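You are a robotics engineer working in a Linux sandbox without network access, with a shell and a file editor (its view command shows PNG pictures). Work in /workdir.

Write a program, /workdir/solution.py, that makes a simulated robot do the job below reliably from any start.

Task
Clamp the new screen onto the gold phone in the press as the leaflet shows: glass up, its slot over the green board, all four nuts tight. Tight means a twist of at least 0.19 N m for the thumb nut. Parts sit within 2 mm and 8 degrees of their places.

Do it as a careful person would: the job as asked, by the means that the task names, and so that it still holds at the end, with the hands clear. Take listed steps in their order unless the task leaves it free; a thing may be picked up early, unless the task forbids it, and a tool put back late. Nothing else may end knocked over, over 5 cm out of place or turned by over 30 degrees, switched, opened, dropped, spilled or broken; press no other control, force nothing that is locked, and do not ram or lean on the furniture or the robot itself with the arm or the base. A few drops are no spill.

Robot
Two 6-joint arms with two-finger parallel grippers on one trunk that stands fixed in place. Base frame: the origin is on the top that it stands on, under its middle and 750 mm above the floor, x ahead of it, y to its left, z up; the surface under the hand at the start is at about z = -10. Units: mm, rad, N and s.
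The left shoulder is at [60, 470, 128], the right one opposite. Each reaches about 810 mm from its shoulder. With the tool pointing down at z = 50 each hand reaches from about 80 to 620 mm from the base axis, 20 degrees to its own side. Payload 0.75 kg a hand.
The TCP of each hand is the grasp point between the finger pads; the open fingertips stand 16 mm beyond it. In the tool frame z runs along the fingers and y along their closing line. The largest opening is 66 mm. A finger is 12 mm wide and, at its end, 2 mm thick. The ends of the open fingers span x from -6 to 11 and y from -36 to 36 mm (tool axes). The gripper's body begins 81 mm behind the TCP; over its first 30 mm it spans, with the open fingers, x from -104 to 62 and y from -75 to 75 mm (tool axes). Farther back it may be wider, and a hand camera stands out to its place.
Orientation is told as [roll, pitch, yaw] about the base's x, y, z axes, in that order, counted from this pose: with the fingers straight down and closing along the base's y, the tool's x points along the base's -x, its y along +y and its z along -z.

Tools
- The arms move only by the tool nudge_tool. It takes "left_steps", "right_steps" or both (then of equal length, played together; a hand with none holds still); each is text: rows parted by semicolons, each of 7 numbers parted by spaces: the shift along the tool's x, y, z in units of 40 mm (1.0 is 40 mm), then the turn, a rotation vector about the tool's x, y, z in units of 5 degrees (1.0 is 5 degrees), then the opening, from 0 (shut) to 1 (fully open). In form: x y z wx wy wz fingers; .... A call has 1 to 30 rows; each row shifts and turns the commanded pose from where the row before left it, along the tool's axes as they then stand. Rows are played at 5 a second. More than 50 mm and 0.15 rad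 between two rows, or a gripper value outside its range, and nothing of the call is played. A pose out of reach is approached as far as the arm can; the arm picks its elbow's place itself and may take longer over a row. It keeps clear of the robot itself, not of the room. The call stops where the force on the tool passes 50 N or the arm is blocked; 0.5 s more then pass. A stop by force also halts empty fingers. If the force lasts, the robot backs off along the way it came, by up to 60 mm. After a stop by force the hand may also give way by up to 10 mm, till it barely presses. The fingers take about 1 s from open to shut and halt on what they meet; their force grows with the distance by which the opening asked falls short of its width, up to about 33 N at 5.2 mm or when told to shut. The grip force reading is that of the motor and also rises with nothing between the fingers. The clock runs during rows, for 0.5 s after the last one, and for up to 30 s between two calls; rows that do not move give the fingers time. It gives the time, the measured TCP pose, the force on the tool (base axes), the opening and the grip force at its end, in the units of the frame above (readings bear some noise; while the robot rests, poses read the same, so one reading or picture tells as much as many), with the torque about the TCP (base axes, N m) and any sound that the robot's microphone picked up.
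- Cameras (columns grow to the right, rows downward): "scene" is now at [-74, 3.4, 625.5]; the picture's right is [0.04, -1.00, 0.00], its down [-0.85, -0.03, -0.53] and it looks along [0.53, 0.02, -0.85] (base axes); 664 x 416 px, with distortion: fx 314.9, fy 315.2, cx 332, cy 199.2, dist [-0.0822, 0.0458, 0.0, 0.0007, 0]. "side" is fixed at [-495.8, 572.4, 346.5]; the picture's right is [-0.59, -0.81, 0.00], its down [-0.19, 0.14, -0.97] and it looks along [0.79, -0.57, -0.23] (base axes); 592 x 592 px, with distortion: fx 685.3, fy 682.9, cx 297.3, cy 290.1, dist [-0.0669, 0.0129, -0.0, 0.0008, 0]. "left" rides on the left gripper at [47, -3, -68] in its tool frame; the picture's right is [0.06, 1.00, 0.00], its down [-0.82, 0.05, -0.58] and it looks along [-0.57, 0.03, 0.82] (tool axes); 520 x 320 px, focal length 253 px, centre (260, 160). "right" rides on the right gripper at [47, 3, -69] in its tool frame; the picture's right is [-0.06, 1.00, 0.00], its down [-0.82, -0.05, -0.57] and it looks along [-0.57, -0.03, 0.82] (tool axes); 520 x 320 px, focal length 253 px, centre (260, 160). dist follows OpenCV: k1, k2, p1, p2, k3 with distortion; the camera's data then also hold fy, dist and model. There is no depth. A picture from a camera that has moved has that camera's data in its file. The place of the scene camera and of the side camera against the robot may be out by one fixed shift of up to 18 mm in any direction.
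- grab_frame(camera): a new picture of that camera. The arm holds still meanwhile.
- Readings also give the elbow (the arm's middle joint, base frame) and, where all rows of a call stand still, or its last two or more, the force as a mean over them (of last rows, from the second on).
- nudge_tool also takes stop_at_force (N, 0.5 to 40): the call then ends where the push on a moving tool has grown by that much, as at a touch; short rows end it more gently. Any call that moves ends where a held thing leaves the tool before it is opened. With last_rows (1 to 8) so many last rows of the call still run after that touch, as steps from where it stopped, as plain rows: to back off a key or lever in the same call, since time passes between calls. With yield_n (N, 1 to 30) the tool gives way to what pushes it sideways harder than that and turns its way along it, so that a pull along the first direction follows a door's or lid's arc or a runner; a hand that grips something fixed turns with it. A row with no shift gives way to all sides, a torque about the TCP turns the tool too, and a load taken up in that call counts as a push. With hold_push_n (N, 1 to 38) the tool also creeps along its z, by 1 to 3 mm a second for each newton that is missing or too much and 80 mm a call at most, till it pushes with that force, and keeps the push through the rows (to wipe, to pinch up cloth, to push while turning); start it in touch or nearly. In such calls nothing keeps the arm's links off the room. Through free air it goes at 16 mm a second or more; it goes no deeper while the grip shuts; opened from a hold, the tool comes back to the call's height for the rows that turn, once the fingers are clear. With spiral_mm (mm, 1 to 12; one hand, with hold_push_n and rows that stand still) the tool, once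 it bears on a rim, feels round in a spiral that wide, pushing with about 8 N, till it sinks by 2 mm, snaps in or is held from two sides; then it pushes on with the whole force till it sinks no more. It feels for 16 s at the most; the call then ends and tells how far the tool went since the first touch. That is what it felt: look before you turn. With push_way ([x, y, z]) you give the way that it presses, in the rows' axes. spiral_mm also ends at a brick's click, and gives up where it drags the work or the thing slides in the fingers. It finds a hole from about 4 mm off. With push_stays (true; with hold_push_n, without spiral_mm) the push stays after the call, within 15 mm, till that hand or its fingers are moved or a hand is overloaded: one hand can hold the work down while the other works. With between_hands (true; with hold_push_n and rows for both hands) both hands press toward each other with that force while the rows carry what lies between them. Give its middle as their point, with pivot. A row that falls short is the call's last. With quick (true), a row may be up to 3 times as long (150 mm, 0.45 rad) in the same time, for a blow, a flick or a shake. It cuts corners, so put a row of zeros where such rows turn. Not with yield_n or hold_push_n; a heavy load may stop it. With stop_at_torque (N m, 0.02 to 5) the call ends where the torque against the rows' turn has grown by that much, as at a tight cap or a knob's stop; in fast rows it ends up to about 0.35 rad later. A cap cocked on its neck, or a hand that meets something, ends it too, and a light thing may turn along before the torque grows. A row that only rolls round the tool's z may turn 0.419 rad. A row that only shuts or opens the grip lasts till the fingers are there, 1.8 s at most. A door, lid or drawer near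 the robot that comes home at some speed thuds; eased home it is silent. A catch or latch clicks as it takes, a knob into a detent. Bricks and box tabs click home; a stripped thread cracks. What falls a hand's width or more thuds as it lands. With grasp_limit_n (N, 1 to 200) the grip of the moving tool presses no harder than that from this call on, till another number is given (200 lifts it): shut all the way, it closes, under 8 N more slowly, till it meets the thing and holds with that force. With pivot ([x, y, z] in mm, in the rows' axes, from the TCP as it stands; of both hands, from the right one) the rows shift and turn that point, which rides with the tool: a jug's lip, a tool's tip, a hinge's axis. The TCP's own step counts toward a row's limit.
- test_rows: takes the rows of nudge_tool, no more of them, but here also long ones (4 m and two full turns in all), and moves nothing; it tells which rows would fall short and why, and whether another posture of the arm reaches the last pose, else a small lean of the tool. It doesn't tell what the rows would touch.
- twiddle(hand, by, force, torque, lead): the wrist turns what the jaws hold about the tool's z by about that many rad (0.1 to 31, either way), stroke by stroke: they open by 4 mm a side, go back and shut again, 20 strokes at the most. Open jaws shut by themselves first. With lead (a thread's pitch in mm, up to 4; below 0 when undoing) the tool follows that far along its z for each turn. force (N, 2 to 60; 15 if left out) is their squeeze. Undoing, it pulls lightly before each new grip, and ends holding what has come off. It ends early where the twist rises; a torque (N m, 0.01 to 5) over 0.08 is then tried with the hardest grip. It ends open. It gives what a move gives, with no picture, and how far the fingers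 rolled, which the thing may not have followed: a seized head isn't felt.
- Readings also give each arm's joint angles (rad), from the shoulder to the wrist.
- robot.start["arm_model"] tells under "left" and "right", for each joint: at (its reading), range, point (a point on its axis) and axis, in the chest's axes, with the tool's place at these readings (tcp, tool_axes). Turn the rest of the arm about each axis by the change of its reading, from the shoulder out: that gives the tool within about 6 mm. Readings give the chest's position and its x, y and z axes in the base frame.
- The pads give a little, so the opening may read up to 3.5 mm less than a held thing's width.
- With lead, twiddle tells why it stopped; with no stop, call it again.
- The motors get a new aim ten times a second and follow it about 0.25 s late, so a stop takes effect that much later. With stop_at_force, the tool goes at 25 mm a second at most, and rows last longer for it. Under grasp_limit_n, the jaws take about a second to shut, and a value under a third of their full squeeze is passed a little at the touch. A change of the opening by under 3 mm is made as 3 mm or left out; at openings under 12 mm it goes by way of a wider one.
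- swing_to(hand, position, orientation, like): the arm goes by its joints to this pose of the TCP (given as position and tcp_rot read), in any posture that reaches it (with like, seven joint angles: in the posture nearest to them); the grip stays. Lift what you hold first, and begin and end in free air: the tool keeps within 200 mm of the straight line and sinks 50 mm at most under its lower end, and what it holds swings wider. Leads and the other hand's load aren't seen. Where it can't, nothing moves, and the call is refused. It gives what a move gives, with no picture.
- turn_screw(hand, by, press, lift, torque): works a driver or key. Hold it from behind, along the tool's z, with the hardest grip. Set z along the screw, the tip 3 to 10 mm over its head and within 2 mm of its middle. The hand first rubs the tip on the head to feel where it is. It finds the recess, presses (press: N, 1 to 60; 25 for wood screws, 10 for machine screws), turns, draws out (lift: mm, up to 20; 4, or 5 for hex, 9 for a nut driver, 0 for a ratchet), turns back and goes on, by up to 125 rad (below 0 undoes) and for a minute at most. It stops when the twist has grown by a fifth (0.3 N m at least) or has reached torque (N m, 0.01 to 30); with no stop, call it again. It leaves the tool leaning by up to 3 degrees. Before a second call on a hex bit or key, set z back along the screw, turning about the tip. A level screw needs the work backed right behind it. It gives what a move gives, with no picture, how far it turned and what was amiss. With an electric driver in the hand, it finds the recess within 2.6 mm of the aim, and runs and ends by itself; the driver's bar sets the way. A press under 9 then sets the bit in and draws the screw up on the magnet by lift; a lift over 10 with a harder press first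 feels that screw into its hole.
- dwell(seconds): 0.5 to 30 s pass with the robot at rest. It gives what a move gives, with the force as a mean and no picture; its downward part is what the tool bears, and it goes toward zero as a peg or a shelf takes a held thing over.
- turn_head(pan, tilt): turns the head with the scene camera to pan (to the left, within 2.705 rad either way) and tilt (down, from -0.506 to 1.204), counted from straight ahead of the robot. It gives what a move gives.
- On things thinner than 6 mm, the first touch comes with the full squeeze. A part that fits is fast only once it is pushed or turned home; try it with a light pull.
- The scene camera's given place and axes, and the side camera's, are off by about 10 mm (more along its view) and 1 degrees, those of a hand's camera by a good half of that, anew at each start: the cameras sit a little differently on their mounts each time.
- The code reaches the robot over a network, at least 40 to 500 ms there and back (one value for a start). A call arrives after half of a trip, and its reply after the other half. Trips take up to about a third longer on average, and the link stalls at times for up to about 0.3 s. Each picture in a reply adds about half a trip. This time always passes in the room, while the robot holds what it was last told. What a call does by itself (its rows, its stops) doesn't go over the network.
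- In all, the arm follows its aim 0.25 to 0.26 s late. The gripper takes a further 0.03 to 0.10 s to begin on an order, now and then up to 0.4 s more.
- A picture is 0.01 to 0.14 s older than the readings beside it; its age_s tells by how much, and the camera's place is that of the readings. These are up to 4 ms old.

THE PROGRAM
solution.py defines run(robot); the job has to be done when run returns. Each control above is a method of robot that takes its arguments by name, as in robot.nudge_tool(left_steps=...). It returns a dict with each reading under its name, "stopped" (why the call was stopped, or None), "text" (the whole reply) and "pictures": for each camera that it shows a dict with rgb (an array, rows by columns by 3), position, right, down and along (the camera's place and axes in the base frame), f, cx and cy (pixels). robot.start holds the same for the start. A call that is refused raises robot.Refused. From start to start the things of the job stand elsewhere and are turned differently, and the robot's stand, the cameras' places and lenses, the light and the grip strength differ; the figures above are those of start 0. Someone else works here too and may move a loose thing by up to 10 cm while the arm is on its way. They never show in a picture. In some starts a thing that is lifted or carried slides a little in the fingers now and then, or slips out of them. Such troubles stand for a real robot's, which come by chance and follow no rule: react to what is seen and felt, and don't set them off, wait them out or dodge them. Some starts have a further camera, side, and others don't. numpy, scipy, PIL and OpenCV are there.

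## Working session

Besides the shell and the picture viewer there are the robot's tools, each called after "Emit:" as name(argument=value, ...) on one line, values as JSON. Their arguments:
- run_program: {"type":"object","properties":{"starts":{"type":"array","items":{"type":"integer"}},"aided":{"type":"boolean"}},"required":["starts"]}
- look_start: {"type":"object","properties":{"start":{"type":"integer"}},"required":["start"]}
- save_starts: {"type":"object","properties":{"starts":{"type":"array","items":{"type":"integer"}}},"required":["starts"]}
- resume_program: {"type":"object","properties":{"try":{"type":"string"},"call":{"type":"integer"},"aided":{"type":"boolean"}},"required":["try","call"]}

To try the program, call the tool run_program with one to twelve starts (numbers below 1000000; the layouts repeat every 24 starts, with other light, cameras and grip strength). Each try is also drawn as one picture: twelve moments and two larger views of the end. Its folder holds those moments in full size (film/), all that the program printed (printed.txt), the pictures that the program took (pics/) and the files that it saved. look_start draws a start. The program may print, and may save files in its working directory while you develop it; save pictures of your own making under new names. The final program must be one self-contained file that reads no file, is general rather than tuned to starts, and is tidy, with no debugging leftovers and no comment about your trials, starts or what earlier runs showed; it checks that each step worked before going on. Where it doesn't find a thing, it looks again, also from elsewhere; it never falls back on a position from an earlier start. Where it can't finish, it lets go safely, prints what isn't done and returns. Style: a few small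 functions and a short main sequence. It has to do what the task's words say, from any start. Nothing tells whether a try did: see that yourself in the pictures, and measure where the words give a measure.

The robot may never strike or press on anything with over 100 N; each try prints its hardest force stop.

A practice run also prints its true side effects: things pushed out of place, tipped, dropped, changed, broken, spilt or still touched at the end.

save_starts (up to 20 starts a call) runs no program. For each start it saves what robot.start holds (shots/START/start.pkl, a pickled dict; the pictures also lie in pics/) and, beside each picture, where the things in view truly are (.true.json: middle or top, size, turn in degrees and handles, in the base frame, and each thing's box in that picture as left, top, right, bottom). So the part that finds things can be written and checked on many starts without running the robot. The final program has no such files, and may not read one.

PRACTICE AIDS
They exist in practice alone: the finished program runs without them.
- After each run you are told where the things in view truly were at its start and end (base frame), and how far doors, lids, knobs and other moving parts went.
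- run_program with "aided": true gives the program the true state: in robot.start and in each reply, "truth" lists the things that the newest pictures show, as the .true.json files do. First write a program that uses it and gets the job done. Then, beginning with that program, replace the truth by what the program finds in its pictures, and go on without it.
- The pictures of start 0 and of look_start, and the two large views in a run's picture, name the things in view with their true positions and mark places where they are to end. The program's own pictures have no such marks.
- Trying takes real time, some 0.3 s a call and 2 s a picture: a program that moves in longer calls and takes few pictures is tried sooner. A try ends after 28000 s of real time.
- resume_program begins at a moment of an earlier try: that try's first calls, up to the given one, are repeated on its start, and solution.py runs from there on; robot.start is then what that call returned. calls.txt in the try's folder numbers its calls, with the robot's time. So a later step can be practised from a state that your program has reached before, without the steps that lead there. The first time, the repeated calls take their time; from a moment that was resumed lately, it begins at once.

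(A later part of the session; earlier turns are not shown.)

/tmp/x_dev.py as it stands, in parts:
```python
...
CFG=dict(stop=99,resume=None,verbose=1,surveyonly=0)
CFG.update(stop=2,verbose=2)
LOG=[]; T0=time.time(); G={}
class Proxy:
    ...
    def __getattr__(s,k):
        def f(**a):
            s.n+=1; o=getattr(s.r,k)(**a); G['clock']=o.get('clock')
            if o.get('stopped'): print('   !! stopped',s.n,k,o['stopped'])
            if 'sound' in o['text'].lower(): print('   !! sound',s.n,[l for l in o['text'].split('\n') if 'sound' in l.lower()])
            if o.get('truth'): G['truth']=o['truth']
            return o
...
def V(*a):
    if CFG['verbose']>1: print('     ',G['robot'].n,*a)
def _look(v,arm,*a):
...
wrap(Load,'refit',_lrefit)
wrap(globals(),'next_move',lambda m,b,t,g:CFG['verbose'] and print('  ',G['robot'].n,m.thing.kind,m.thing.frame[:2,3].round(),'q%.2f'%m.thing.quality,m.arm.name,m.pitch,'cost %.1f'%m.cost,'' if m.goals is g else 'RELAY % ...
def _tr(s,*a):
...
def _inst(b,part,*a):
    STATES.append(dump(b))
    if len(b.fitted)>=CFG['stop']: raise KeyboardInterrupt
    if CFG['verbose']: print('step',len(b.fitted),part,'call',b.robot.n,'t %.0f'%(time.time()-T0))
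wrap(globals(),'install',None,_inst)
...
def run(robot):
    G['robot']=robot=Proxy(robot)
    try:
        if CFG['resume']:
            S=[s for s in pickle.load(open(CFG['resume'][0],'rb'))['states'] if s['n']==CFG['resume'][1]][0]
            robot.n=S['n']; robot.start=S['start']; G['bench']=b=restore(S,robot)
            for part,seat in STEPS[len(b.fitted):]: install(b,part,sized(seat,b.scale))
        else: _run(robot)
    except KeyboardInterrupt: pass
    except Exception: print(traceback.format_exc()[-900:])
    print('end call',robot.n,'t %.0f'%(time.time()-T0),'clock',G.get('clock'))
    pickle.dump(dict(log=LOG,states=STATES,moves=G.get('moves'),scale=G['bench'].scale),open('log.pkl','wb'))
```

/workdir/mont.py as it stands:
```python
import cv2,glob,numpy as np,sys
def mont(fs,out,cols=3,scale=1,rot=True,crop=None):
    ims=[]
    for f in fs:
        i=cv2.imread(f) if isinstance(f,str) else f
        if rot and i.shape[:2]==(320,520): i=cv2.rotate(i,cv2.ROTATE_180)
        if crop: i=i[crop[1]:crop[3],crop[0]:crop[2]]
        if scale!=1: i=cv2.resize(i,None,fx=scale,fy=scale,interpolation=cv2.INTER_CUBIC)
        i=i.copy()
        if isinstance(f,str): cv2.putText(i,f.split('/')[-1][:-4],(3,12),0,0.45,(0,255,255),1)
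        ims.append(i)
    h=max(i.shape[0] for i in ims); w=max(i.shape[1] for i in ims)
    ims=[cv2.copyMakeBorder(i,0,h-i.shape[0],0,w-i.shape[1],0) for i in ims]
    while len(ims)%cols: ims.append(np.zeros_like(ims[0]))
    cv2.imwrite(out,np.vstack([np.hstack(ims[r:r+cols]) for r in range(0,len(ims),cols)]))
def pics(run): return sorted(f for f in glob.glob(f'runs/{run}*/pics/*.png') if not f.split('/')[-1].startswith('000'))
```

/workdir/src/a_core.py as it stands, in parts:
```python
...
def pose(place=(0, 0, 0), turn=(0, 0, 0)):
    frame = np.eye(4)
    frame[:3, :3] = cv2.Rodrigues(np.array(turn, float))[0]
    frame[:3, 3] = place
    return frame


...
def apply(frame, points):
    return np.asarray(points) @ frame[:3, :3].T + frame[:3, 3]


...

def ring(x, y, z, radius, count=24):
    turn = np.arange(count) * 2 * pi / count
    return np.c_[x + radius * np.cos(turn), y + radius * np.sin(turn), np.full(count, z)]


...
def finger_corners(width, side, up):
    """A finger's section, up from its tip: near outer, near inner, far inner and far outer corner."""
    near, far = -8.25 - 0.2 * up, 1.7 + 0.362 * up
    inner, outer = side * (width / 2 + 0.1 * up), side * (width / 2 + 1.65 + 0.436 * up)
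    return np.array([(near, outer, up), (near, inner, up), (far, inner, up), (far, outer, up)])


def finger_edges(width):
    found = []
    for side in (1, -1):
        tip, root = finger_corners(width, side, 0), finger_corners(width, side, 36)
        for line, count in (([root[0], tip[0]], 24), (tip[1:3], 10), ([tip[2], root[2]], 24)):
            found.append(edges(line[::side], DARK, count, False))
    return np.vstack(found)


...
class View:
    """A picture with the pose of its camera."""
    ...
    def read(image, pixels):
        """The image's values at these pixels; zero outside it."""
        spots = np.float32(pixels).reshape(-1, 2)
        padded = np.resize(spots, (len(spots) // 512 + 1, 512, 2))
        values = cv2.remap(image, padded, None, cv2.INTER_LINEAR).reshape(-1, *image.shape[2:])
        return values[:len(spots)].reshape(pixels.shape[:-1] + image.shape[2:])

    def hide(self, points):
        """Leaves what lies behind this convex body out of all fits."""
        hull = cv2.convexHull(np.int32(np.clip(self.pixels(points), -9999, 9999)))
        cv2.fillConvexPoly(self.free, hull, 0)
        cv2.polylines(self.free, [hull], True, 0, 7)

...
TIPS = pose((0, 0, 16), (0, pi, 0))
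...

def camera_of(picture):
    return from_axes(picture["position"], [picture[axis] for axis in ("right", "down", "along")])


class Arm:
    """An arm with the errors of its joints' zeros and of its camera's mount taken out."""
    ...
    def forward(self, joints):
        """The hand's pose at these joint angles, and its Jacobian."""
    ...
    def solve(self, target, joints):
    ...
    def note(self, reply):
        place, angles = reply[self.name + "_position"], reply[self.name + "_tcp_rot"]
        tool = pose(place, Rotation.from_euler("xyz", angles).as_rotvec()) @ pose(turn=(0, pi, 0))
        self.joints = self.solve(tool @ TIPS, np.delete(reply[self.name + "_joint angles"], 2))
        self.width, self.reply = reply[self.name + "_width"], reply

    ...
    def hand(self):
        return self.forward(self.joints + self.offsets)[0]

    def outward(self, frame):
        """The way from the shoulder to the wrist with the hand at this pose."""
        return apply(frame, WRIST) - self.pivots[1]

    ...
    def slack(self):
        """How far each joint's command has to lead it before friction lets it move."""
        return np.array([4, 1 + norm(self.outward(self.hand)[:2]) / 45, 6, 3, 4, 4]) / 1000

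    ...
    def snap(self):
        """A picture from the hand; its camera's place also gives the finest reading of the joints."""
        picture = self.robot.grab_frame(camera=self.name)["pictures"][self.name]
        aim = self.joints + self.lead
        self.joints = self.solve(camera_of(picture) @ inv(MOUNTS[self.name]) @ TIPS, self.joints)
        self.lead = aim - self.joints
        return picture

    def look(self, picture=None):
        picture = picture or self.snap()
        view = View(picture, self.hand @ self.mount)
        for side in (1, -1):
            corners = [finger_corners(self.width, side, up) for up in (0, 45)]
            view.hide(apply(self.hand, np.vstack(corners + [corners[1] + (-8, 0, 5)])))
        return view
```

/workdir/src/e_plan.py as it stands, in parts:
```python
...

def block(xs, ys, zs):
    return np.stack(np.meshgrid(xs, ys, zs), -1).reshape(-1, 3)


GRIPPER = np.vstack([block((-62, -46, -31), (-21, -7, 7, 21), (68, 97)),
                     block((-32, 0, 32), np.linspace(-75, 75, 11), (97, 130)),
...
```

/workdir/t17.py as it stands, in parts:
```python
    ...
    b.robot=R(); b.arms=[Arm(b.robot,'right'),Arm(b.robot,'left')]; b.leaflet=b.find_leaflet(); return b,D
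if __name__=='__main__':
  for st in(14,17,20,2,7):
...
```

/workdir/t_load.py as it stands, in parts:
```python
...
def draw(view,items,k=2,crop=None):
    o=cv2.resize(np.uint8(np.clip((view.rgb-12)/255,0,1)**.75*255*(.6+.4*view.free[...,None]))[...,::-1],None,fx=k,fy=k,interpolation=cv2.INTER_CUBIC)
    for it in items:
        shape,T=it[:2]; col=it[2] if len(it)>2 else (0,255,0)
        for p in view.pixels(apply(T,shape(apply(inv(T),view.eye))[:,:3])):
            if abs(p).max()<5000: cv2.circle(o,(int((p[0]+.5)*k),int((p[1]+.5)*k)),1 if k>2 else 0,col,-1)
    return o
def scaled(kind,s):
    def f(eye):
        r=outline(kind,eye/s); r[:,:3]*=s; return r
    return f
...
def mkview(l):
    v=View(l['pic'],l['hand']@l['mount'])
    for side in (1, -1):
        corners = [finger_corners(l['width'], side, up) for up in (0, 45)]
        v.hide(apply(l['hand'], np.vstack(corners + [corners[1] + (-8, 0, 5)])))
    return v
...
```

```bash
cd /workdir; cat > vl.py <<'E'
# python vl.py RUN_START n0 n1 [cols] [k]: views of a log with their fits
from t_load import *
import sys
def load(name): return pickle.load(open(glob.glob(f'runs/{name}*/log.pkl')[0],'rb'))
def recview(l):
    l=dict(l,pic=dict(l['pic'],rgb=cv2.imdecode(l['pic']['rgb'],1))); return mkview(l)
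def show(l,scale,k=1):
    v=recview(l); o=draw(v,[(scaled(kind,scale),F,(0,255,0) if q else (0,0,255)) for kind,F,q in l['fits']],k)
    o=cv2.rotate(o,cv2.ROTATE_180); cv2.putText(o,'%d %s %s'%(l['n'],l['by'],' '.join('%s%.2f'%(f[0][:3],f[2] or 0) for f in l['fits'])),(3,14),0,.5,(0,255,255),1); return o
if __name__=='__main__':
    D=load(sys.argv[1]); a=sys.argv[2:]
    sel=[int(x) for x in a[0].split(',')] if ',' in a[0] or '-' not in a[0] else range(int(a[0].split('-')[0]),int(a[0].split('-')[1])+1)
    k=float(a[2]) if len(a)>2 else 1
    mont([show(l,D['scale'],k) for l in D['log'] if l['n'] in sel],'v/a.png',int(a[1]) if len(a)>1 else 3,rot=False)
E
python vl.py 012 105,108,124,127,129,132 3 1
```

```text
(no output)
```

View /workdir/v/a.png

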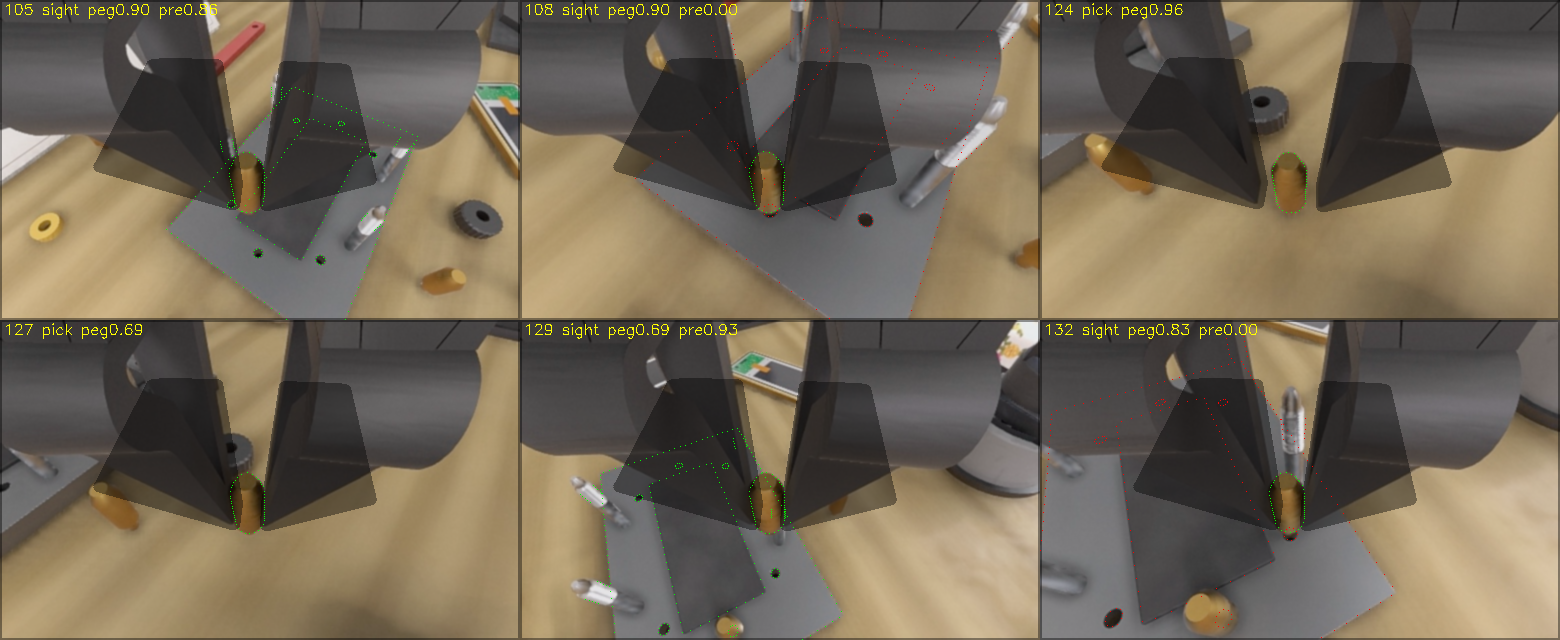

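```bash
cd /workdir; python - <<'E'
s=open('src/a_core.py').read()
a=s.index("    def look(self")
s=s[:a]+'''    def look(self):
        view = View(self.snap(), self.hand @ self.mount)
        hide_fingers(view, self.hand, self.width)
        return view
'''
s=s.replace('''def camera_of(picture):''','''def hide_fingers(view, hand, width):
    for side in (1, -1):
        corners = [finger_corners(width, side, up) for up in (0, 45)]
        view.hide(apply(hand, np.vstack(corners + [corners[1] + (-8, 0, 5)])))
        view.hide(apply(hand, block((-14, 16), side * (width / 2 + np.array([5, 34])), (58, 85))))


def camera_of(picture):''')
s=s.replace('''def ring(x, y''','''def block(xs, ys, zs):
    return np.stack(np.meshgrid(xs, ys, zs), -1).reshape(-1, 3)


def ring(x, y''')
open('src/a_core.py','w').write(s)
s=open('src/e_plan.py').read()
s=s.replace('''def block(xs, ys, zs):
    return np.stack(np.meshgrid(xs, ys, zs), -1).reshape(-1, 3)


''','')
open('src/e_plan.py','w').write(s)
s=open('t_load.py').read()
a=s.index("    for side in (1, -1):"); b=s.index("    return v\ndef rect")
s=s[:a]+"    hide_fingers(v,l['hand'],l['width'])\n"+s[b:]
open('t_load.py','w').write(s)
E
python vl.py 012 108,124,118 3 1
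python - <<'E'
from vl import *
D=load('012')
for m in D['moves'][-34:]:
    print(m['n'],m['by'][:5],m['arm'][0],'step',((m['goal']-m['j0'])*1000).round().astype(int),'lead',(m['lead']*1000).round().astype(int),'err',((m['j']-m['goal'])*1000).round(1))
E
```

```text
64 move r step [ 184  221 -159  -96   -1 -824] lead [ 4  5 -6 -3  4 -4] err [15.2  4.1  4.  -6.7  4.1 17.6]
66 move r step [-201  586 -674  144  -44 1305] lead [-4  7 -6  3  4  4] err [ 3.6  7.3 -3.   6.8  6.3 -6.2]
68 move r step [-297  180 -280  -20  130 -273] lead [-4 11 -6 -3  4 -4] err [-0.  13.6 -8.8  0.4  6.3 -0.8]
70 move r step [-225  283 -505  -11  237 -198] lead [-4 12 -6 -1  4 -4] err [ -2.6  27.8 -38.2  10.6  22.1   5.3]
72 move r step [ -691 -1124  1582  -138  -565  -747] lead [ -4 -13   6  -3  -4  -4] err [-15.3  -6.5  11.2  21.1 -11.7 -19.7]
74 move l step [ 269  522 -615   32  236  271] lead [ 4  6 -6  3  4  4] err [-8.2 -2.3 10.3  1.6 -1.7 -7.8]
76 move l step [ 261 -454  488   30  -61  258] lead [  4 -10   6   3   4   4] err [ -7.9 -10.1  10.5  -2.9 -10.5  -8.5]
78 move l step [ 686 -242  175   39   31  393] lead [ 4 -7  6  3 -4  4] err [21.   0.8  2.8 -7.3 -6.6 24.3]
80 move l step [  195   231  -172  -116    20 -1015] lead [ 4  5 -6 -3  4 -4] err [ 8.7 11.9 -5.2 -5.8  4.6  8.5]
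82 move l step [-239  308 -316  143 -118 1257] lead [-4  7 -6  3 -4  4] err [ 3.4  5.  -1.7  4.2  2.  -9.6]
84 move l step [-345  184 -237  -26   92 -322] lead [-4  9 -6 -3  4 -4] err [-3.1  2.5  1.7  4.8  6.6 10.4]
86 move l step [-235  368 -567  -25  213 -227] lead [-4 10 -6 -3  4 -4] err [-3.1 13.8 -7.5  6.   5.2 -3.2]
88 move l step [ 146 -155  606 -115 -572 -677] lead [  4 -12   6  -3  -4  -4] err [  1.8   8.6 -13.6  -0.6   6.4   2.3]
90 move l step [  -3   52  102    0 -157    7] lead [-4 11  6  0 -4  4] err [ 4.  -2.2  4.3 -2.9 -8.9  1.4]
92 pick l step [-3  4  1  1  0  1] lead [-4 11  6  3  2  4] err [-1.   1.5  8.4  1.5  4.6 -0.7]
98 pick l step [  3  36  24 -10 -58  -2] lead [ 4 11  6 -3 -4 -4] err [-2.5  3.2 -0.9 -2.6 -1.   0.4]
102 move l step [  0 -37 -30   0  67   0] lead [  4 -11  -6   2   4   4] err [ 0.3 -0.5 12.7  0.7 -4.3  1.7]
104 move l step [ 190   76 -359   -7  281  -93] lead [ 4 11 -6 -3  4 -4] err [ 0.2  0.2 -0.5 -8.6  4.4  1.9]
106 move l step [  0  22  36   7 -51   0] lead [ 4 12  6  3 -4 -4] err [-0.3  0.8 -8.1 -2.8 -3.6 -2.8]
107 move l step [   0   49   94    3 -132    3] lead [ 4 12  6  3 -4  4] err [-1.2  3.5 -0.8  2.  -1.6 -4.5]
113 lower l step [  0   5   5   0 -10   0] lead [ 1 12  6  1 -4  1] err [  1.8  -4.9  10.3  -0.1 -12.4  -0.3]
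114 lower l step [-2 15 -1  0 -7  0] lead [-4 12 -6  1 -4  4] err [ 0.3 -5.3  1.6  0.  -1.3 -1.1]
116 move l step [   0  -67 -103    0  170   -1] lead [ -4 -12  -6  -2   4   1] err [ 0.   4.8 -3.5 -4.4 11.8  5. ]
117 move l step [ 364   60 -162    7   81  391] lead [ 4 12 -6  3  4  4] err [ 4.5 -0.5 -5.3 -6.1 10.7  3.5]
119 move l step [  -9   39  118    6 -162    3] lead [-4 13  6  3 -4  4] err [ 1.6 -0.2 -1.5 -6.2 -7.7  0.6]
121 pick l step [ -2   2  12   6  -8 -14] lead [-4 13  6  3 -4 -4] err [-1.   3.  -3.9  0.8  2.  10.7]
123 pick l step [  1  27  41  -1 -70 -10] lead [ 1 13  6 -3 -4 -4] err [-0.5 -1.1 -2.2 -0.3  2.4  6.1]
126 move l step [  0 -29 -35   0  64   0] lead [  1 -13  -6  -2   4  -4] err [-0.4 -3.9 13.7 -1.3  0.4 -1.3]
128 move l step [ -264  -126    -6   -13   133 -1338] lead [ -4 -13   6  -3  -4  -4] err [-4.4 -0.5  1.4  8.3 -6.4  4.6]
130 move l step [  7  23  35 -14 -47   0] lead [ 4 12  6 -3 -4 -2] err [-0.9 -1.5 -1.8  0.6 -8.2  0.2]
131 move l step [   1   51   87   -1 -126    2] lead [ 4 12  6 -3 -4  4] err [-0.1 -0.1 -4.1  2.6  2.8 -2.4]
135 lower l step [  0   8   8   0 -16   0] lead [ 3 12  6 -3 -4  4] err [ 2.1 -1.3  3.4 -2.3 -6.7 -1.3]
136 lower l step [ -2  11   6   2 -13   2] lead [-4 12  6  3 -4  4] err [ 2.3 -4.1 -1.8 -2.2  1.3 -1.4]
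138 move l step [   0  -66 -102    1  168   -4] lead [ -4 -12  -6   3   4  -4] err [-0.1  6.  -0.7  0.9  4.9  3.8]
```

View /workdir/v/a.png

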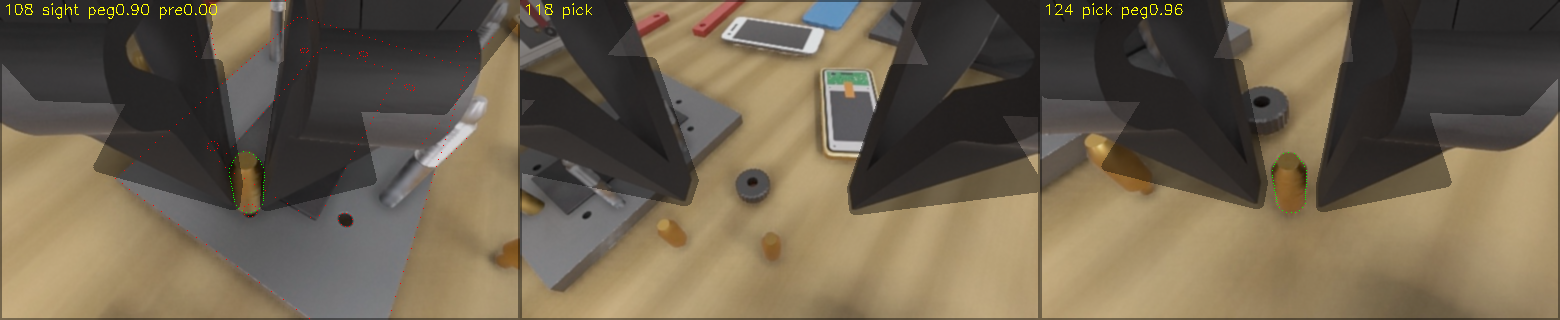

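```bash
cd /workdir; sed -i 's/block((-14, 16), side \* (width \/ 2 + np.array(\[5, 34\])), (58, 85))/block((-22, 16), side * (width \/ 2 + np.array([8, 34])), (56, 85))/' src/a_core.py; ls runs/012_start17; sed -n '100,103p' runs/012_start17/calls.txt | cut -c1-400; ls runs/012_start17/pics | head -5
```

```text
calls.txt
film
film.png
log.pkl
pics
printed.txt
solution.py
100 228.3 s nudge_tool
101 230.1 s nudge_tool
102 231.6 s nudge_tool
103 232.2 s grab_frame
000_left.json
000_left.png
000_right.json
000_right.png
000_scene.json
```

```bash
cd /workdir; python - <<'E'
s=open('x_dev.py').read()
s=s.replace("LOG=[]; T0","""TR=open('trace.txt','w'); _print=print; CALLS=[]
def print(*a,quiet=False):
    _print(*a,file=TR,flush=True)
    if not quiet: _print(*a)
LOG=[]; T0""")
s=s.replace("    if CFG['verbose']>1: print('     ',G['robot'].n,*a)","    print('     ',G['robot'].n,*a,quiet=True)")
s=s.replace("G['clock']=o.get('clock')","G['clock']=o.get('clock'); CALLS.append((s.n,k,a,{x:y for x,y in o.items() if x not in('pictures','truth')}))")
s=s.replace("CFG['verbose'] and print('  ',G['robot'].n,m.thing.kind","print('  ',G['robot'].n,m.thing.kind").replace("%m.goals[0][:2,3]))","%m.goals[0][:2,3],quiet=m.goals is g))")
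s=s.replace("    if CFG['verbose']: print('step',len(b.fitted),part,'call',b.robot.n,'t %.0f'%(time.time()-T0))","    print('step',len(b.fitted),part,'call',b.robot.n,'t %.0f'%(time.time()-T0),quiet=True)")
s=s.replace("dict(log=LOG,states","dict(log=LOG,calls=CALLS,states").replace("print('end call',robot.n,","print('end: fitted',len(G['bench'].fitted),'call',robot.n,")
open('x_dev.py','w').write(s)
s=open('src/a_core.py').read()
s=s.replace("/ 45, 6, 3, 4, 4]) / 1000","/ 45, 8, 1.5, 1.5, 3]) / 1000")
open('src/a_core.py','w').write(s)
E
./dev "stop=16"
```

```text
1190 solution.py
```

Emit:
run_program(starts=[17], aided=true)

```text
start 17: the program ran to its end; ended at 493 s after 264 calls; force stops 0; side effects: press phone is still touched; picture: runs/013_start17/film.png
truly, at the start (base frame, mm): press base middle [283.0, -45.0, 30.0], turned -92.0 degrees; brass peg middle [339.0, 108.0, 11.0], turned -125.0 degrees; brass peg middle [177.0, -16.0, 11.0], turned -6.0 degrees; brass peg middle [386.0, -13.0, 11.0], turned -120.0 degrees; brass peg middle [84.0, 130.0, 11.0], turned -56.0 degrees; brass peg middle [468.0, 16.0, 11.0], turned -67.0 degrees; brass peg middle [115.0, -45.0, 11.0], turned -115.0 degrees; gold phone middle [129.0, -214.0, -3.0], turned -60.0 degrees; new screen middle [275.0, -284.0, 4.0], turned 15.0 degrees; blue rubber pad middle [247.0, -419.0, -4.0], turned 96.0 degrees; pressure plate middle [433.0, -466.0, -2.0], turned -107.0 degrees; red clamp bar middle [452.0, -187.0, -2.0], turned -178.0 degrees; red clamp bar middle [385.0, -304.0, -2.0], turned -170.0 degrees; yellow washer middle [424.0, -63.0, -4.0], turned -21.0 degrees; yellow washer middle [71.0, 138.0, -4.0], turned -25.0 degrees; yellow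 washer middle [132.0, 154.0, -4.0], turned 63.0 degrees
truly, at the end (base frame, mm): press base middle [283.0, -45.0, 30.0], turned -92.0 degrees; brass peg middle [285.0, 27.0, 16.0], turned -141.0 degrees; brass peg middle [323.0, 6.0, 16.0], turned 21.0 degrees; brass peg middle [243.0, -96.0, 16.0], turned -46.0 degrees; brass peg middle [319.0, -99.0, 16.0], turned -86.0 degrees; brass peg middle [280.0, -117.0, 16.0], turned -37.0 degrees; brass peg middle [246.0, 9.0, 16.0], turned -177.0 degrees; gold phone middle [282.0, -46.0, 92.0], turned -91.0 degrees; new screen middle [275.0, -284.0, 4.0], turned 15.0 degrees; blue rubber pad middle [247.0, -419.0, -4.0], turned 96.0 degrees; pressure plate middle [433.0, -466.0, -2.0], turned -107.0 degrees; red clamp bar middle [452.0, -187.0, -2.0], turned -178.0 degrees; red clamp bar middle [385.0, -304.0, -2.0], turned -170.0 degrees; yellow washer middle [424.0, -63.0, -4.0], turned -21.0 degrees; yellow washer middle [71.0, 138.0, -4.0], turned -25.0 degrees; yellow washer middle [132.0, 154.0, -4.0], turned 63.0 degrees
survey 87 s 1.058 [290.8 -40.8  -6.6]  21
   TROUBLE 264 fit_in the press is not where it was
Traceback (most recent call last):
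  File "solution.py", line 1186, in run
    else: _run(robot)
          ~~~~^^^^^^^
  File "solution.py", line 1104, in run
    install(bench, part, sized(seat, bench.scale))
    ~~~~~~~^^^^^^^^^^^^^^^^^^^^^^^^^^^^^^^^^^^^^^^
  File "solution.py", line 1131, in new
    o=old(*a,**k)
  File "solution.py", line 1094, in install
    bench.fitted.append((part, fit_in(bench, load, seats)))
                               ~~~~~~^^^^^^^^^^^^^^^^^^^^
  File "solution.py", line 1047, in fit_in
    raise Trouble("the press is not where it was")
<run_path>.Trouble: the press is not where it was

end: fitted 6 call 264 t 332 clock None
```

```bash
cd /workdir; grep -v "refit peg\|move z" runs/013_start17/trace.txt | sed -n '/step 2/,$p' | cut -c1-110 | grep -v "^ *File\|~~" | head -130; python vl.py 013 250-264 3 1
```

```text
step 2 peg call 138 t 191
   138 peg [187. -14.] q0.89 left 0 cost 1.3 
      143 pick z41.8 [-0.9  0.3 -1.3  0.2 -0.1  0.2] F [-1.4  5.   1.4]
      145 trim [-1.1  0.4] -> [-0.1  0.4]
      146 pick z15.5 [-0.  -0.3 -0.  -0.  -0.   0. ] F [-0.4  0.3  2.7]
      148 grip 11.2 30.4
      150 load 0.76 [ -2.9   0.3 -15.5] pitch -0.1
      152 load 0.83 [ -2.9   0.3 -15.1] pitch -0.7
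      152 refit press 0.94 [-0.2  1.3  0.5 -0.   0.  -0. ] z0.1
      155 load 0.83 [ -2.2   0.5 -14.7] pitch -2.3
      155 refit press 0.64 [ 0.1  0.1 -0.2 -0.   0.1 -0.1] z-0.1
      156 trim [ 0.4 -0.6] -> [-1.2  0.3]
      157 trim [-1.2  0.3] -> [-1.5  1.4]
      158 trim [-1.5  1.4] -> [-1.5  1.4]
      159 trim [-1.5  1.4] -> [-1.5  1.4]
      160 lower z24.5 [ 1.4 -1.9 -0.1 -0.1 -0.2 -0.1] F [-3.9  6.7  0.8]
      161 lower z16.8 [ 1.2 -2.   3.1 -0.  -0.2 -0. ] F [ 4.3 -7.6  8.2]
      162 grip 24.3 0.0
step 3 peg call 163 t 219
   163 peg [395. -10.] q0.86 right 0 cost 2.3 
      170 pick z47.6 [ 0.7 -1.4  1.   0.1 -0.4 -0.5] F [-0.1 -0.7 -4.5]
      172 trim [ 0.5 -2.1] -> [3.7 4.4]
      174 trim [0.8 0.5] -> [0.4 0.2]
      175 pick z21.0 [ 0.2 -1.2  0.5 -0.3  0.2 -0.4] F [1.5 1.8 3.6]
      177 trim [-0.3 -1. ] -> [-2.2 -2.3]
      178 trim [-2.2 -2.3] -> [-0.8 -1.6]
      179 trim [-0.8 -1.6] -> [-1.4 -1.9]
      180 trim [-1.4 -1.9] -> [-1.5 -1.9]
      181 grip 11.2 30.1
      183 load 0.83 [  0.9  -0.4 -13.5] pitch -2.2
      185 load 0.83 [  1.   -0.5 -12.9] pitch -3.3
      185 refit press 0.95 [ 0.  -0.7 -0.3 -0.2 -0.1  0. ] z-0.4
      188 load 0.76 [ -0.1  -0.4 -12.1] pitch -3.1
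      188 refit press 0.89 [ 0.9 -0.3  0.  -0.1 -0.1 -0.1] z-0.3
      189 trim [ 0.2 -2.9] -> [-0.4  0.3]
      190 trim [-0.4  0.3] -> [0. 0.]
      191 lower z21.9 [ 0.4 -0.9 -1.  -0.2 -0.  -0.1] F [0.4 0.7 3.2]
      192 lower z14.1 [ 0.5 -0.8  5.4 -0.2 -0.1 -0.3] F [-1.7 -7.6 15.8]
      193 grip 23.0 0.0
step 4 peg call 194 t 256
   194 peg [ 89. 131.] q0.87 right -0.15 cost 2.6 
      200 pick z41.2 [-0.5 -1.1 -4.3 -0.2  0.1  0.2] F [-0.6  0.4 -4.5]
      202 trim [-0.4 -1. ] -> [0.8 6.1]
      204 trim [0.6 2.9] -> [ 0.3 -2.1]
      205 trim [ 0.3 -2.1] -> [ 0.3 -2.1]
      206 pick z16.7 [ 1.2 -1.3  3.2 -0.6  0.1 -0.2] F [0.3 2.4 3.4]
      208 trim [ 0.5 -0.9] -> [-2.5 -7.7]
      210 trim [ 0.  -3.1] -> [-0.2 -0. ]
      211 grip 11.2 30.1
      213 load 0.65 [ -4.9  -0.4 -18. ] pitch 8.4
      215 load 0.83 [ -4.4  -0.5 -18.9] pitch 7.8
      215 refit press 0.91 [-1.3 -0.   0.8  0.  -0.1  0.1] z0.5
      218 load 0.74 [ -4.   -0.4 -19.8] pitch 7.6
      218 refit press 0.74 [ 0.7 -0.2 -0.  -0.  -0.1  0. ] z0.5
      219 trim [-1.4  0.2] -> [-0.3 -0.3]
      220 trim [-0.3 -0.3] -> [-0.3 -0.3]
      221 trim [-0.3 -0.3] -> [-0.3 -0.3]
      222 trim [-0.3 -0.3] -> [-0.3 -0.3]
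      223 lower z30.8 [ 0.7  0.6 -0.4  0.2 -0.3 -0.1] F [2.4 1.  3. ]
      224 lower z23.0 [ 1.2  1.   1.8  0.2 -0.2 -0.1] F [0.3 0.6 6.2]
      225 grip 24.3 0.1
step 5 peg call 226 t 287
   226 peg [482.  19.] q0.94 right -0.3 cost 3.5 
      231 pick z46.9 [-1.3  0.5 -4.1 -0.4  0.5  0.3] F [14.4 17.5 -0.5]
      233 trim [-1.2 -0.9] -> [-0.9 -0.6]
      234 trim [-0.9 -0.6] -> [-1.  -0.6]
      235 trim [-1.  -0.6] -> [-0.9 -0.7]
      236 trim [-0.9 -0.7] -> [-0.9 -0.7]
      237 pick z22.4 [ 0.4  0.8 -2.5  0.2 -0.   0. ] F [0.5 2.9 2.8]
      239 grip 11.2 29.9
      241 load 0.90 [ -4.8  -0.4 -15.1] pitch 16.8
      243 load 0.82 [ -4.9  -0.4 -14.7] pitch 17.6
      243 refit press 0.90 [-0.2  0.  -0.4 -0.  -0.1 -0. ] z0.1
      246 load 0.76 [ -4.4  -0.5 -15.9] pitch 16.3
      246 refit press 0.81 [ 0.4 -0.   0.7 -0.1  0.  -0.1] z0.7
      247 trim [-1.5 -1.6] -> [ 0.  -0.3]
      248 lower z27.5 [0.5 1.5 0.5 0.3 0.1 0.1] F [0.9 3.1 4.2]
      249 lower z19.7 [ 0.6  1.6  1.8  0.5 -0.1 -0.1] F [1.4 3.6 4.2]
      250 grip 24.0 0.0
step 6 phone call 251 t 316
   251 phone [ 139. -211.] q0.89 right 0 cost 6.2 
      255 refit phone 0.91 [ 0.4 -0.1  0.1 -0.1 -0.1 -0. ] z-0.4
      256 pick z13.2 [ 0.3 -0.5 -0.5  0.1 -0.2  0.3] F [-1.   0.9  2.8]
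      257 refit phone 0.86 [ 0.   0.2  0.1 -0.1 -0.1 -0. ] z-0.2
      258 pick z-1.2 [ 0.7 -0.3  0.7 -0.2 -0.1 -0.1] F [ 1.5 -0.4  8.3]
      259 refit phone 0.82 [ 0.4 -0.2  0.1 -0.  -0.1  0. ] z-0.2
      260 grip 61.8 17.7
      262 load 0.82 [-2.4 -0.5  0.6] pitch 0.1
      264 load 0.78 [-2.4 -0.5  0.5] pitch 0.1
      264 refit press 0.00 [ 0.  0.  0.  0.  0. -0.] z0.7
   TROUBLE 264 fit_in the press is not where it was
Traceback (most recent call last):
<run_path>.Trouble: the press is not where it was

end: fitted 6 call 264 t 332 clock None
```

View /workdir/v/a.png

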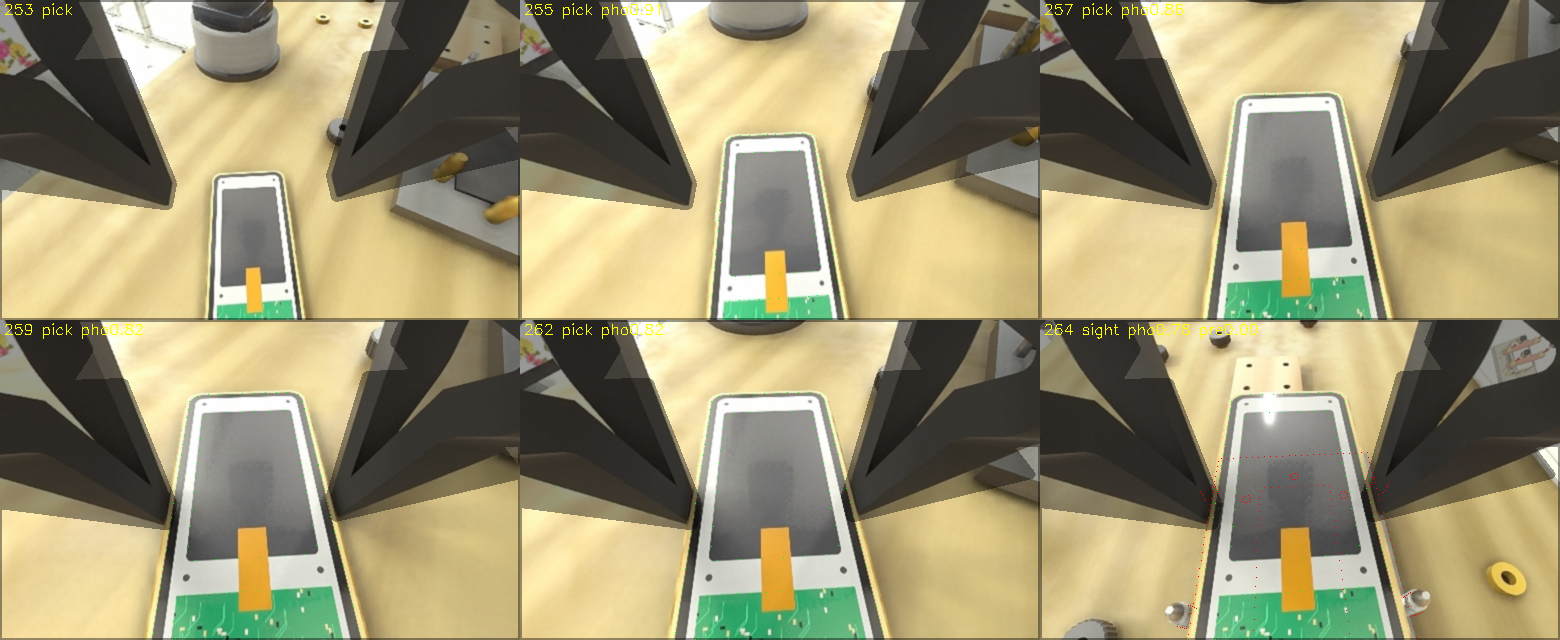

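```bash
cd /workdir; cat > t22.py <<'E'
from vl import *
D=load(sys.argv[1]); name=sys.argv[2]; n0,n1=map(int,sys.argv[3].split('-'))
class R: start=D['states'][0]['start']
arm=Arm(R,name); C=arm.hand@inv(TIPS); rec=[]
for n,k,a,o in D['calls']:
    if name+'_steps' in a:
        for r in a[name+'_steps'].split(';'):
            r=np.array(r.split(),float); C=C@pose(r[:3]*40,r[3:6]*np.radians(5))
        j0=arm.joints; arm.note(o); rec.append((n,C@TIPS,j0,arm.joints,len(a[name+'_steps'].split(';'))))
def leads(w): return np.array([arm.solve(pose(w[:3],w[3:])@C,j)-j for n,C,j0,j,_ in rec])*1000
w=least_squares(lambda w:leads(w).ravel(),np.zeros(6),x_scale=[1,1,1,.003,.003,.003],loss='soft_l1',f_scale=5,max_nfev=6).x; print(w*[1,1,1,1000,1000,1000])
L=leads(w)
for (n,C,j0,j,nr),l in zip(rec,L):
    if n0<=n<=n1: print(n,nr,'moved',' '.join('%5d'%x for x in (j-j0)*1000),' lead',' '.join('%5.1f'%x for x in l),'r %d'%norm(arm.outward(arm.forward(j)[0])[:2]))
E
python t22.py 013 right 160-264
```

```text
[ 2.71  3.87  3.56 11.34 -9.78 -0.5 ]
165 18 moved   784  1331 -1594   -27   276    10  lead   3.4 -11.8  17.0  -2.7 -10.5  -2.9 r 575
167 3 moved     6   -26   263     3  -215     7  lead  -2.9 -34.9   3.3   2.6  -9.0   6.3 r 574
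169 2 moved     0   -14    27     5   -38    11  lead   1.6 -33.9   4.0  -1.4  -9.4  11.2 r 572
170 2 moved     0   -17   -16    -8    26    12  lead   2.3 -21.7 -31.3   2.0   8.0   3.4 r 570
172 2 moved     0     1   -19     4   -11     0  lead   2.5 -23.3 -11.4   4.9  -4.0   2.8 r 570
173 2 moved     0    -1    -3     0    26     2  lead   1.9   3.6 -25.0   1.4   9.1  11.8 r 570
174 2 moved     0     2    -4     1     6     5  lead   2.0   1.1 -20.4   2.0   6.9   6.4 r 571
175 3 moved    -1    26    63     0   -75     0  lead   3.4  -1.0   1.4  -0.6  -6.6   0.9 r 572
177 2 moved     0     1     6     3     1     1  lead   2.7  -3.0  -5.2   1.3  -0.9  -0.3 r 572
178 2 moved     0     1     0    -3    -6    -1  lead   2.8  -4.3  -4.6   0.0  -3.0   1.0 r 572
179 2 moved     0     4    -3     0     4     1  lead   2.3  -8.9  -0.9   2.9  -7.3  -0.1 r 573
180 2 moved     0     0     0     0     0     0  lead   2.2  -8.6  -1.5   0.4  -5.2  -0.3 r 573
181 2 moved     0     0     0     1     3    -1  lead   2.5  -8.8  -0.8  -1.2  -8.2   1.3 r 573
182 2 moved     0     1   -87     0    93     0  lead   1.1 -38.7   4.6  -0.7 -13.3   5.8 r 575
184 18 moved   176  -654   915   -42  -280 -1112  lead   4.3 -21.2  -2.1   0.5  -1.3 -10.1 r 424
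186 2 moved     8    37    22   -13   -28   -12  lead   3.6   0.0  -0.8  -0.3  -4.4  -4.7 r 428
187 3 moved    -3    70    81    -5  -151     2  lead  -2.2   5.4  -8.1   3.1  -0.0   9.9 r 427
189 2 moved     0     2     0    10   -12     2  lead  -1.5   2.9  -7.6   1.0  -0.2   7.0 r 427
190 2 moved     0     0     0    -3     0     2  lead  -1.7   3.1  -8.0   1.2   2.0   4.4 r 427
191 2 moved     0    14     9    -2   -19     2  lead  -0.7   3.5  -4.7   2.7  -2.5   8.6 r 427
192 2 moved     0     1     2    -1    -5     5  lead   5.7  14.7   1.2   6.2 -18.6   3.6 r 427
193 2 moved     2     3     0     5     1     0  lead   2.9  10.8   0.7   1.1 -19.8   2.7 r 428
194 4 moved     2   -84   -92     6   182    -7  lead   0.6 -23.0 -18.2   1.1   1.8   1.6 r 430
195 15 moved   393   661 -1216    39   370   868  lead  -0.9 -22.5  11.2   7.4  -6.3   3.6 r 578
197 3 moved    -8   -37   288    18  -220   -14  lead  -7.2 -39.9   2.1   7.0 -11.5  -6.6 r 577
199 2 moved     0   -20    37    -2   -56     4  lead  -7.7 -34.8   0.9   5.1  -6.2   0.4 r 574
200 2 moved     0     0   -12     2    22    -2  lead  -8.0 -27.6 -29.0   6.4   5.8   4.7 r 574
202 2 moved    -1    -2   -10     0   -20     1  lead  -6.7 -25.6 -18.2   2.4   5.3   3.2 r 574
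203 2 moved     0    -7     6     0    10     5  lead   1.9 -26.3 -20.7   1.4  13.9   9.4 r 573
204 2 moved     0     0    -3    -1    27     7  lead   1.5 -26.0 -16.8   7.8   0.0   2.3 r 573
205 2 moved     0     0     0     0     0     0  lead   1.5 -25.9 -16.5   6.5   1.1   2.3 r 573
206 3 moved    -1    24    35     0   -55     1  lead   4.6 -13.0  17.9   0.6 -16.4   8.7 r 574
208 2 moved     2     0    14     6    14     2  lead   2.3 -12.2   3.9   3.3  -8.8   6.4 r 574
209 2 moved     0     0     3   -11   -26     0  lead  -4.7 -40.7   5.6   6.1 -10.9  -8.2 r 574
210 2 moved     0    -7     9     2   -21    -4  lead  -4.5 -33.3  -3.7   5.3  -4.3  -3.5 r 573
211 2 moved     0     0     1     0     0     0  lead  -4.6 -32.7  -4.8   5.3  -4.8  -3.7 r 573
212 2 moved     0   -17   -57    -2    69     0  lead  -5.4 -39.6  -5.5   6.7  -8.9  -0.7 r 573
214 16 moved  -579  -618   848    26  -221   -42  lead  -3.2 -20.6   0.7   4.8  -7.4  -5.5 r 431
216 2 moved     4    30    42   -14   -59     1  lead   7.8   5.4  -2.4  -2.3  -7.7   8.0 r 432
217 3 moved     7    66    65    -3  -130     5  lead   8.3   4.7  -5.5  -4.9  -2.5  14.1 r 432
219 2 moved     2     0     0   -11     0     8  lead   5.6   4.6  -6.1  -0.3  -7.5   5.3 r 432
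220 2 moved     0     0     0     0     0     0  lead   5.6   4.5  -6.2  -5.3  -6.5   5.3 r 432
221 2 moved     0     0     0     0     0     0  lead   5.6   4.5  -6.2  -5.3  -6.8   5.3 r 432
222 2 moved     0     0     0     0     0     0  lead   5.6   4.5  -6.2  -5.3  -6.8   5.3 r 432
223 2 moved     0     7     7    -2   -19     3  lead   4.9   5.3  -5.0  -2.1   2.0   5.0 r 432
224 2 moved     0    10     3     0   -14    -1  lead   0.4   7.0   0.3   0.3  -5.1   6.4 r 432
225 2 moved     0     2     5     3    -5     0  lead   0.1   4.5  -5.7  -2.8   0.2   6.6 r 432
226 4 moved     3   -78   -91    -2   169     2  lead  -2.6 -22.3 -12.1  -3.2  -2.5   9.2 r 434
227 9 moved   -86   612 -1118   -27   345   164  lead  -4.2   3.9 -26.2  -2.8   2.2   2.2 r 575
229 4 moved     5    46   102    -3  -145    -1  lead  -0.1   4.4 -11.0   0.4  -4.2  -4.1 r 583
231 2 moved    10    -1     5   -17    -1    52  lead   0.7 -35.9   7.5  -5.2 -17.1   7.9 r 583
233 2 moved     0    -4     7    -1    -9     0  lead   0.4 -31.5  -0.3  -1.6 -14.0   7.6 r 583
234 2 moved     0     0     0     0     0     0  lead   0.3 -31.0  -1.3  -3.0 -11.2   7.5 r 583
235 2 moved     0     0     0     0     0     0  lead   0.6 -30.9  -1.9  -3.5 -11.5   7.7 r 583
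236 2 moved     0     0     0     0     0     0  lead   0.6 -30.9  -1.9  -2.7 -12.0   7.7 r 583
237 2 moved    -1     9    60     2   -79   -12  lead  -6.2   4.0 -13.5  -0.1   4.4  -4.1 r 582
239 2 moved     0     4    -1     0     2     0  lead  -6.3  -0.3 -12.4   0.0   1.5  -4.2 r 583
240 2 moved    -3     9  -114     2   100    -5  lead  -3.0 -40.5  24.7   0.7 -28.8  -2.1 r 585
242 13 moved    75  -919  1352   151  -427  -513  lead   2.6 -21.6   1.5   7.8  -3.7 -10.1 r 359
244 2 moved     0    35    38    29   -56   -27  lead  -8.0  -2.5   2.8   5.9  -5.3  -7.1 r 360
245 3 moved    -6    80    71    31  -156   -40  lead  -4.0   3.5  -4.9  -0.4  -0.7   0.2 r 358
247 2 moved     0     2     0     1   -10     0  lead  -3.8   0.8  -5.2   4.1  -0.5  -0.5 r 358
248 2 moved    -1    10     1    12   -15   -13  lead  -2.5   1.7   4.2  -6.2  -1.8   4.7 r 359
249 2 moved     0    11    10     4   -27    -1  lead   2.8   6.3   1.6  -7.4   1.7   4.5 r 358
250 2 moved     0     5     2    -7     5     3  lead   2.0   0.9  -0.9   0.3  -3.4   1.2 r 358
251 4 moved     3  -119   -80   -34   198    36  lead  -1.1 -12.9 -19.3  -4.8   1.2  14.6 r 358
252 12 moved   331  -308   257  -154   338  -365  lead   5.1  -6.0  -1.8   2.2  -4.5  -3.8 r 272
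254 3 moved     7   107    95     6  -200    -5  lead  -0.2   4.6   1.9   4.5  -6.0  -9.5 r 273
256 3 moved    -4    75    52    -4  -129    -3  lead  -6.4   7.6  -2.7   6.8  -0.4  -9.5 r 271
258 2 moved     0    41     8    -2   -44     9  lead  -3.6   7.4   2.6   8.3  -9.9  -8.3 r 273
260 2 moved     0     0     1    -2    -5     0  lead  -3.4   7.6   1.5  10.6  -4.7  -7.8 r 272
261 2 moved     0   -67   -25     3    92    -6  lead  -4.5  -7.8 -18.9   3.0   2.5  -5.1 r 272
263 13 moved  -203   541 -1068    12   535   330  lead  -5.0   2.2 -24.5   1.0   3.2   8.8 r 491
```

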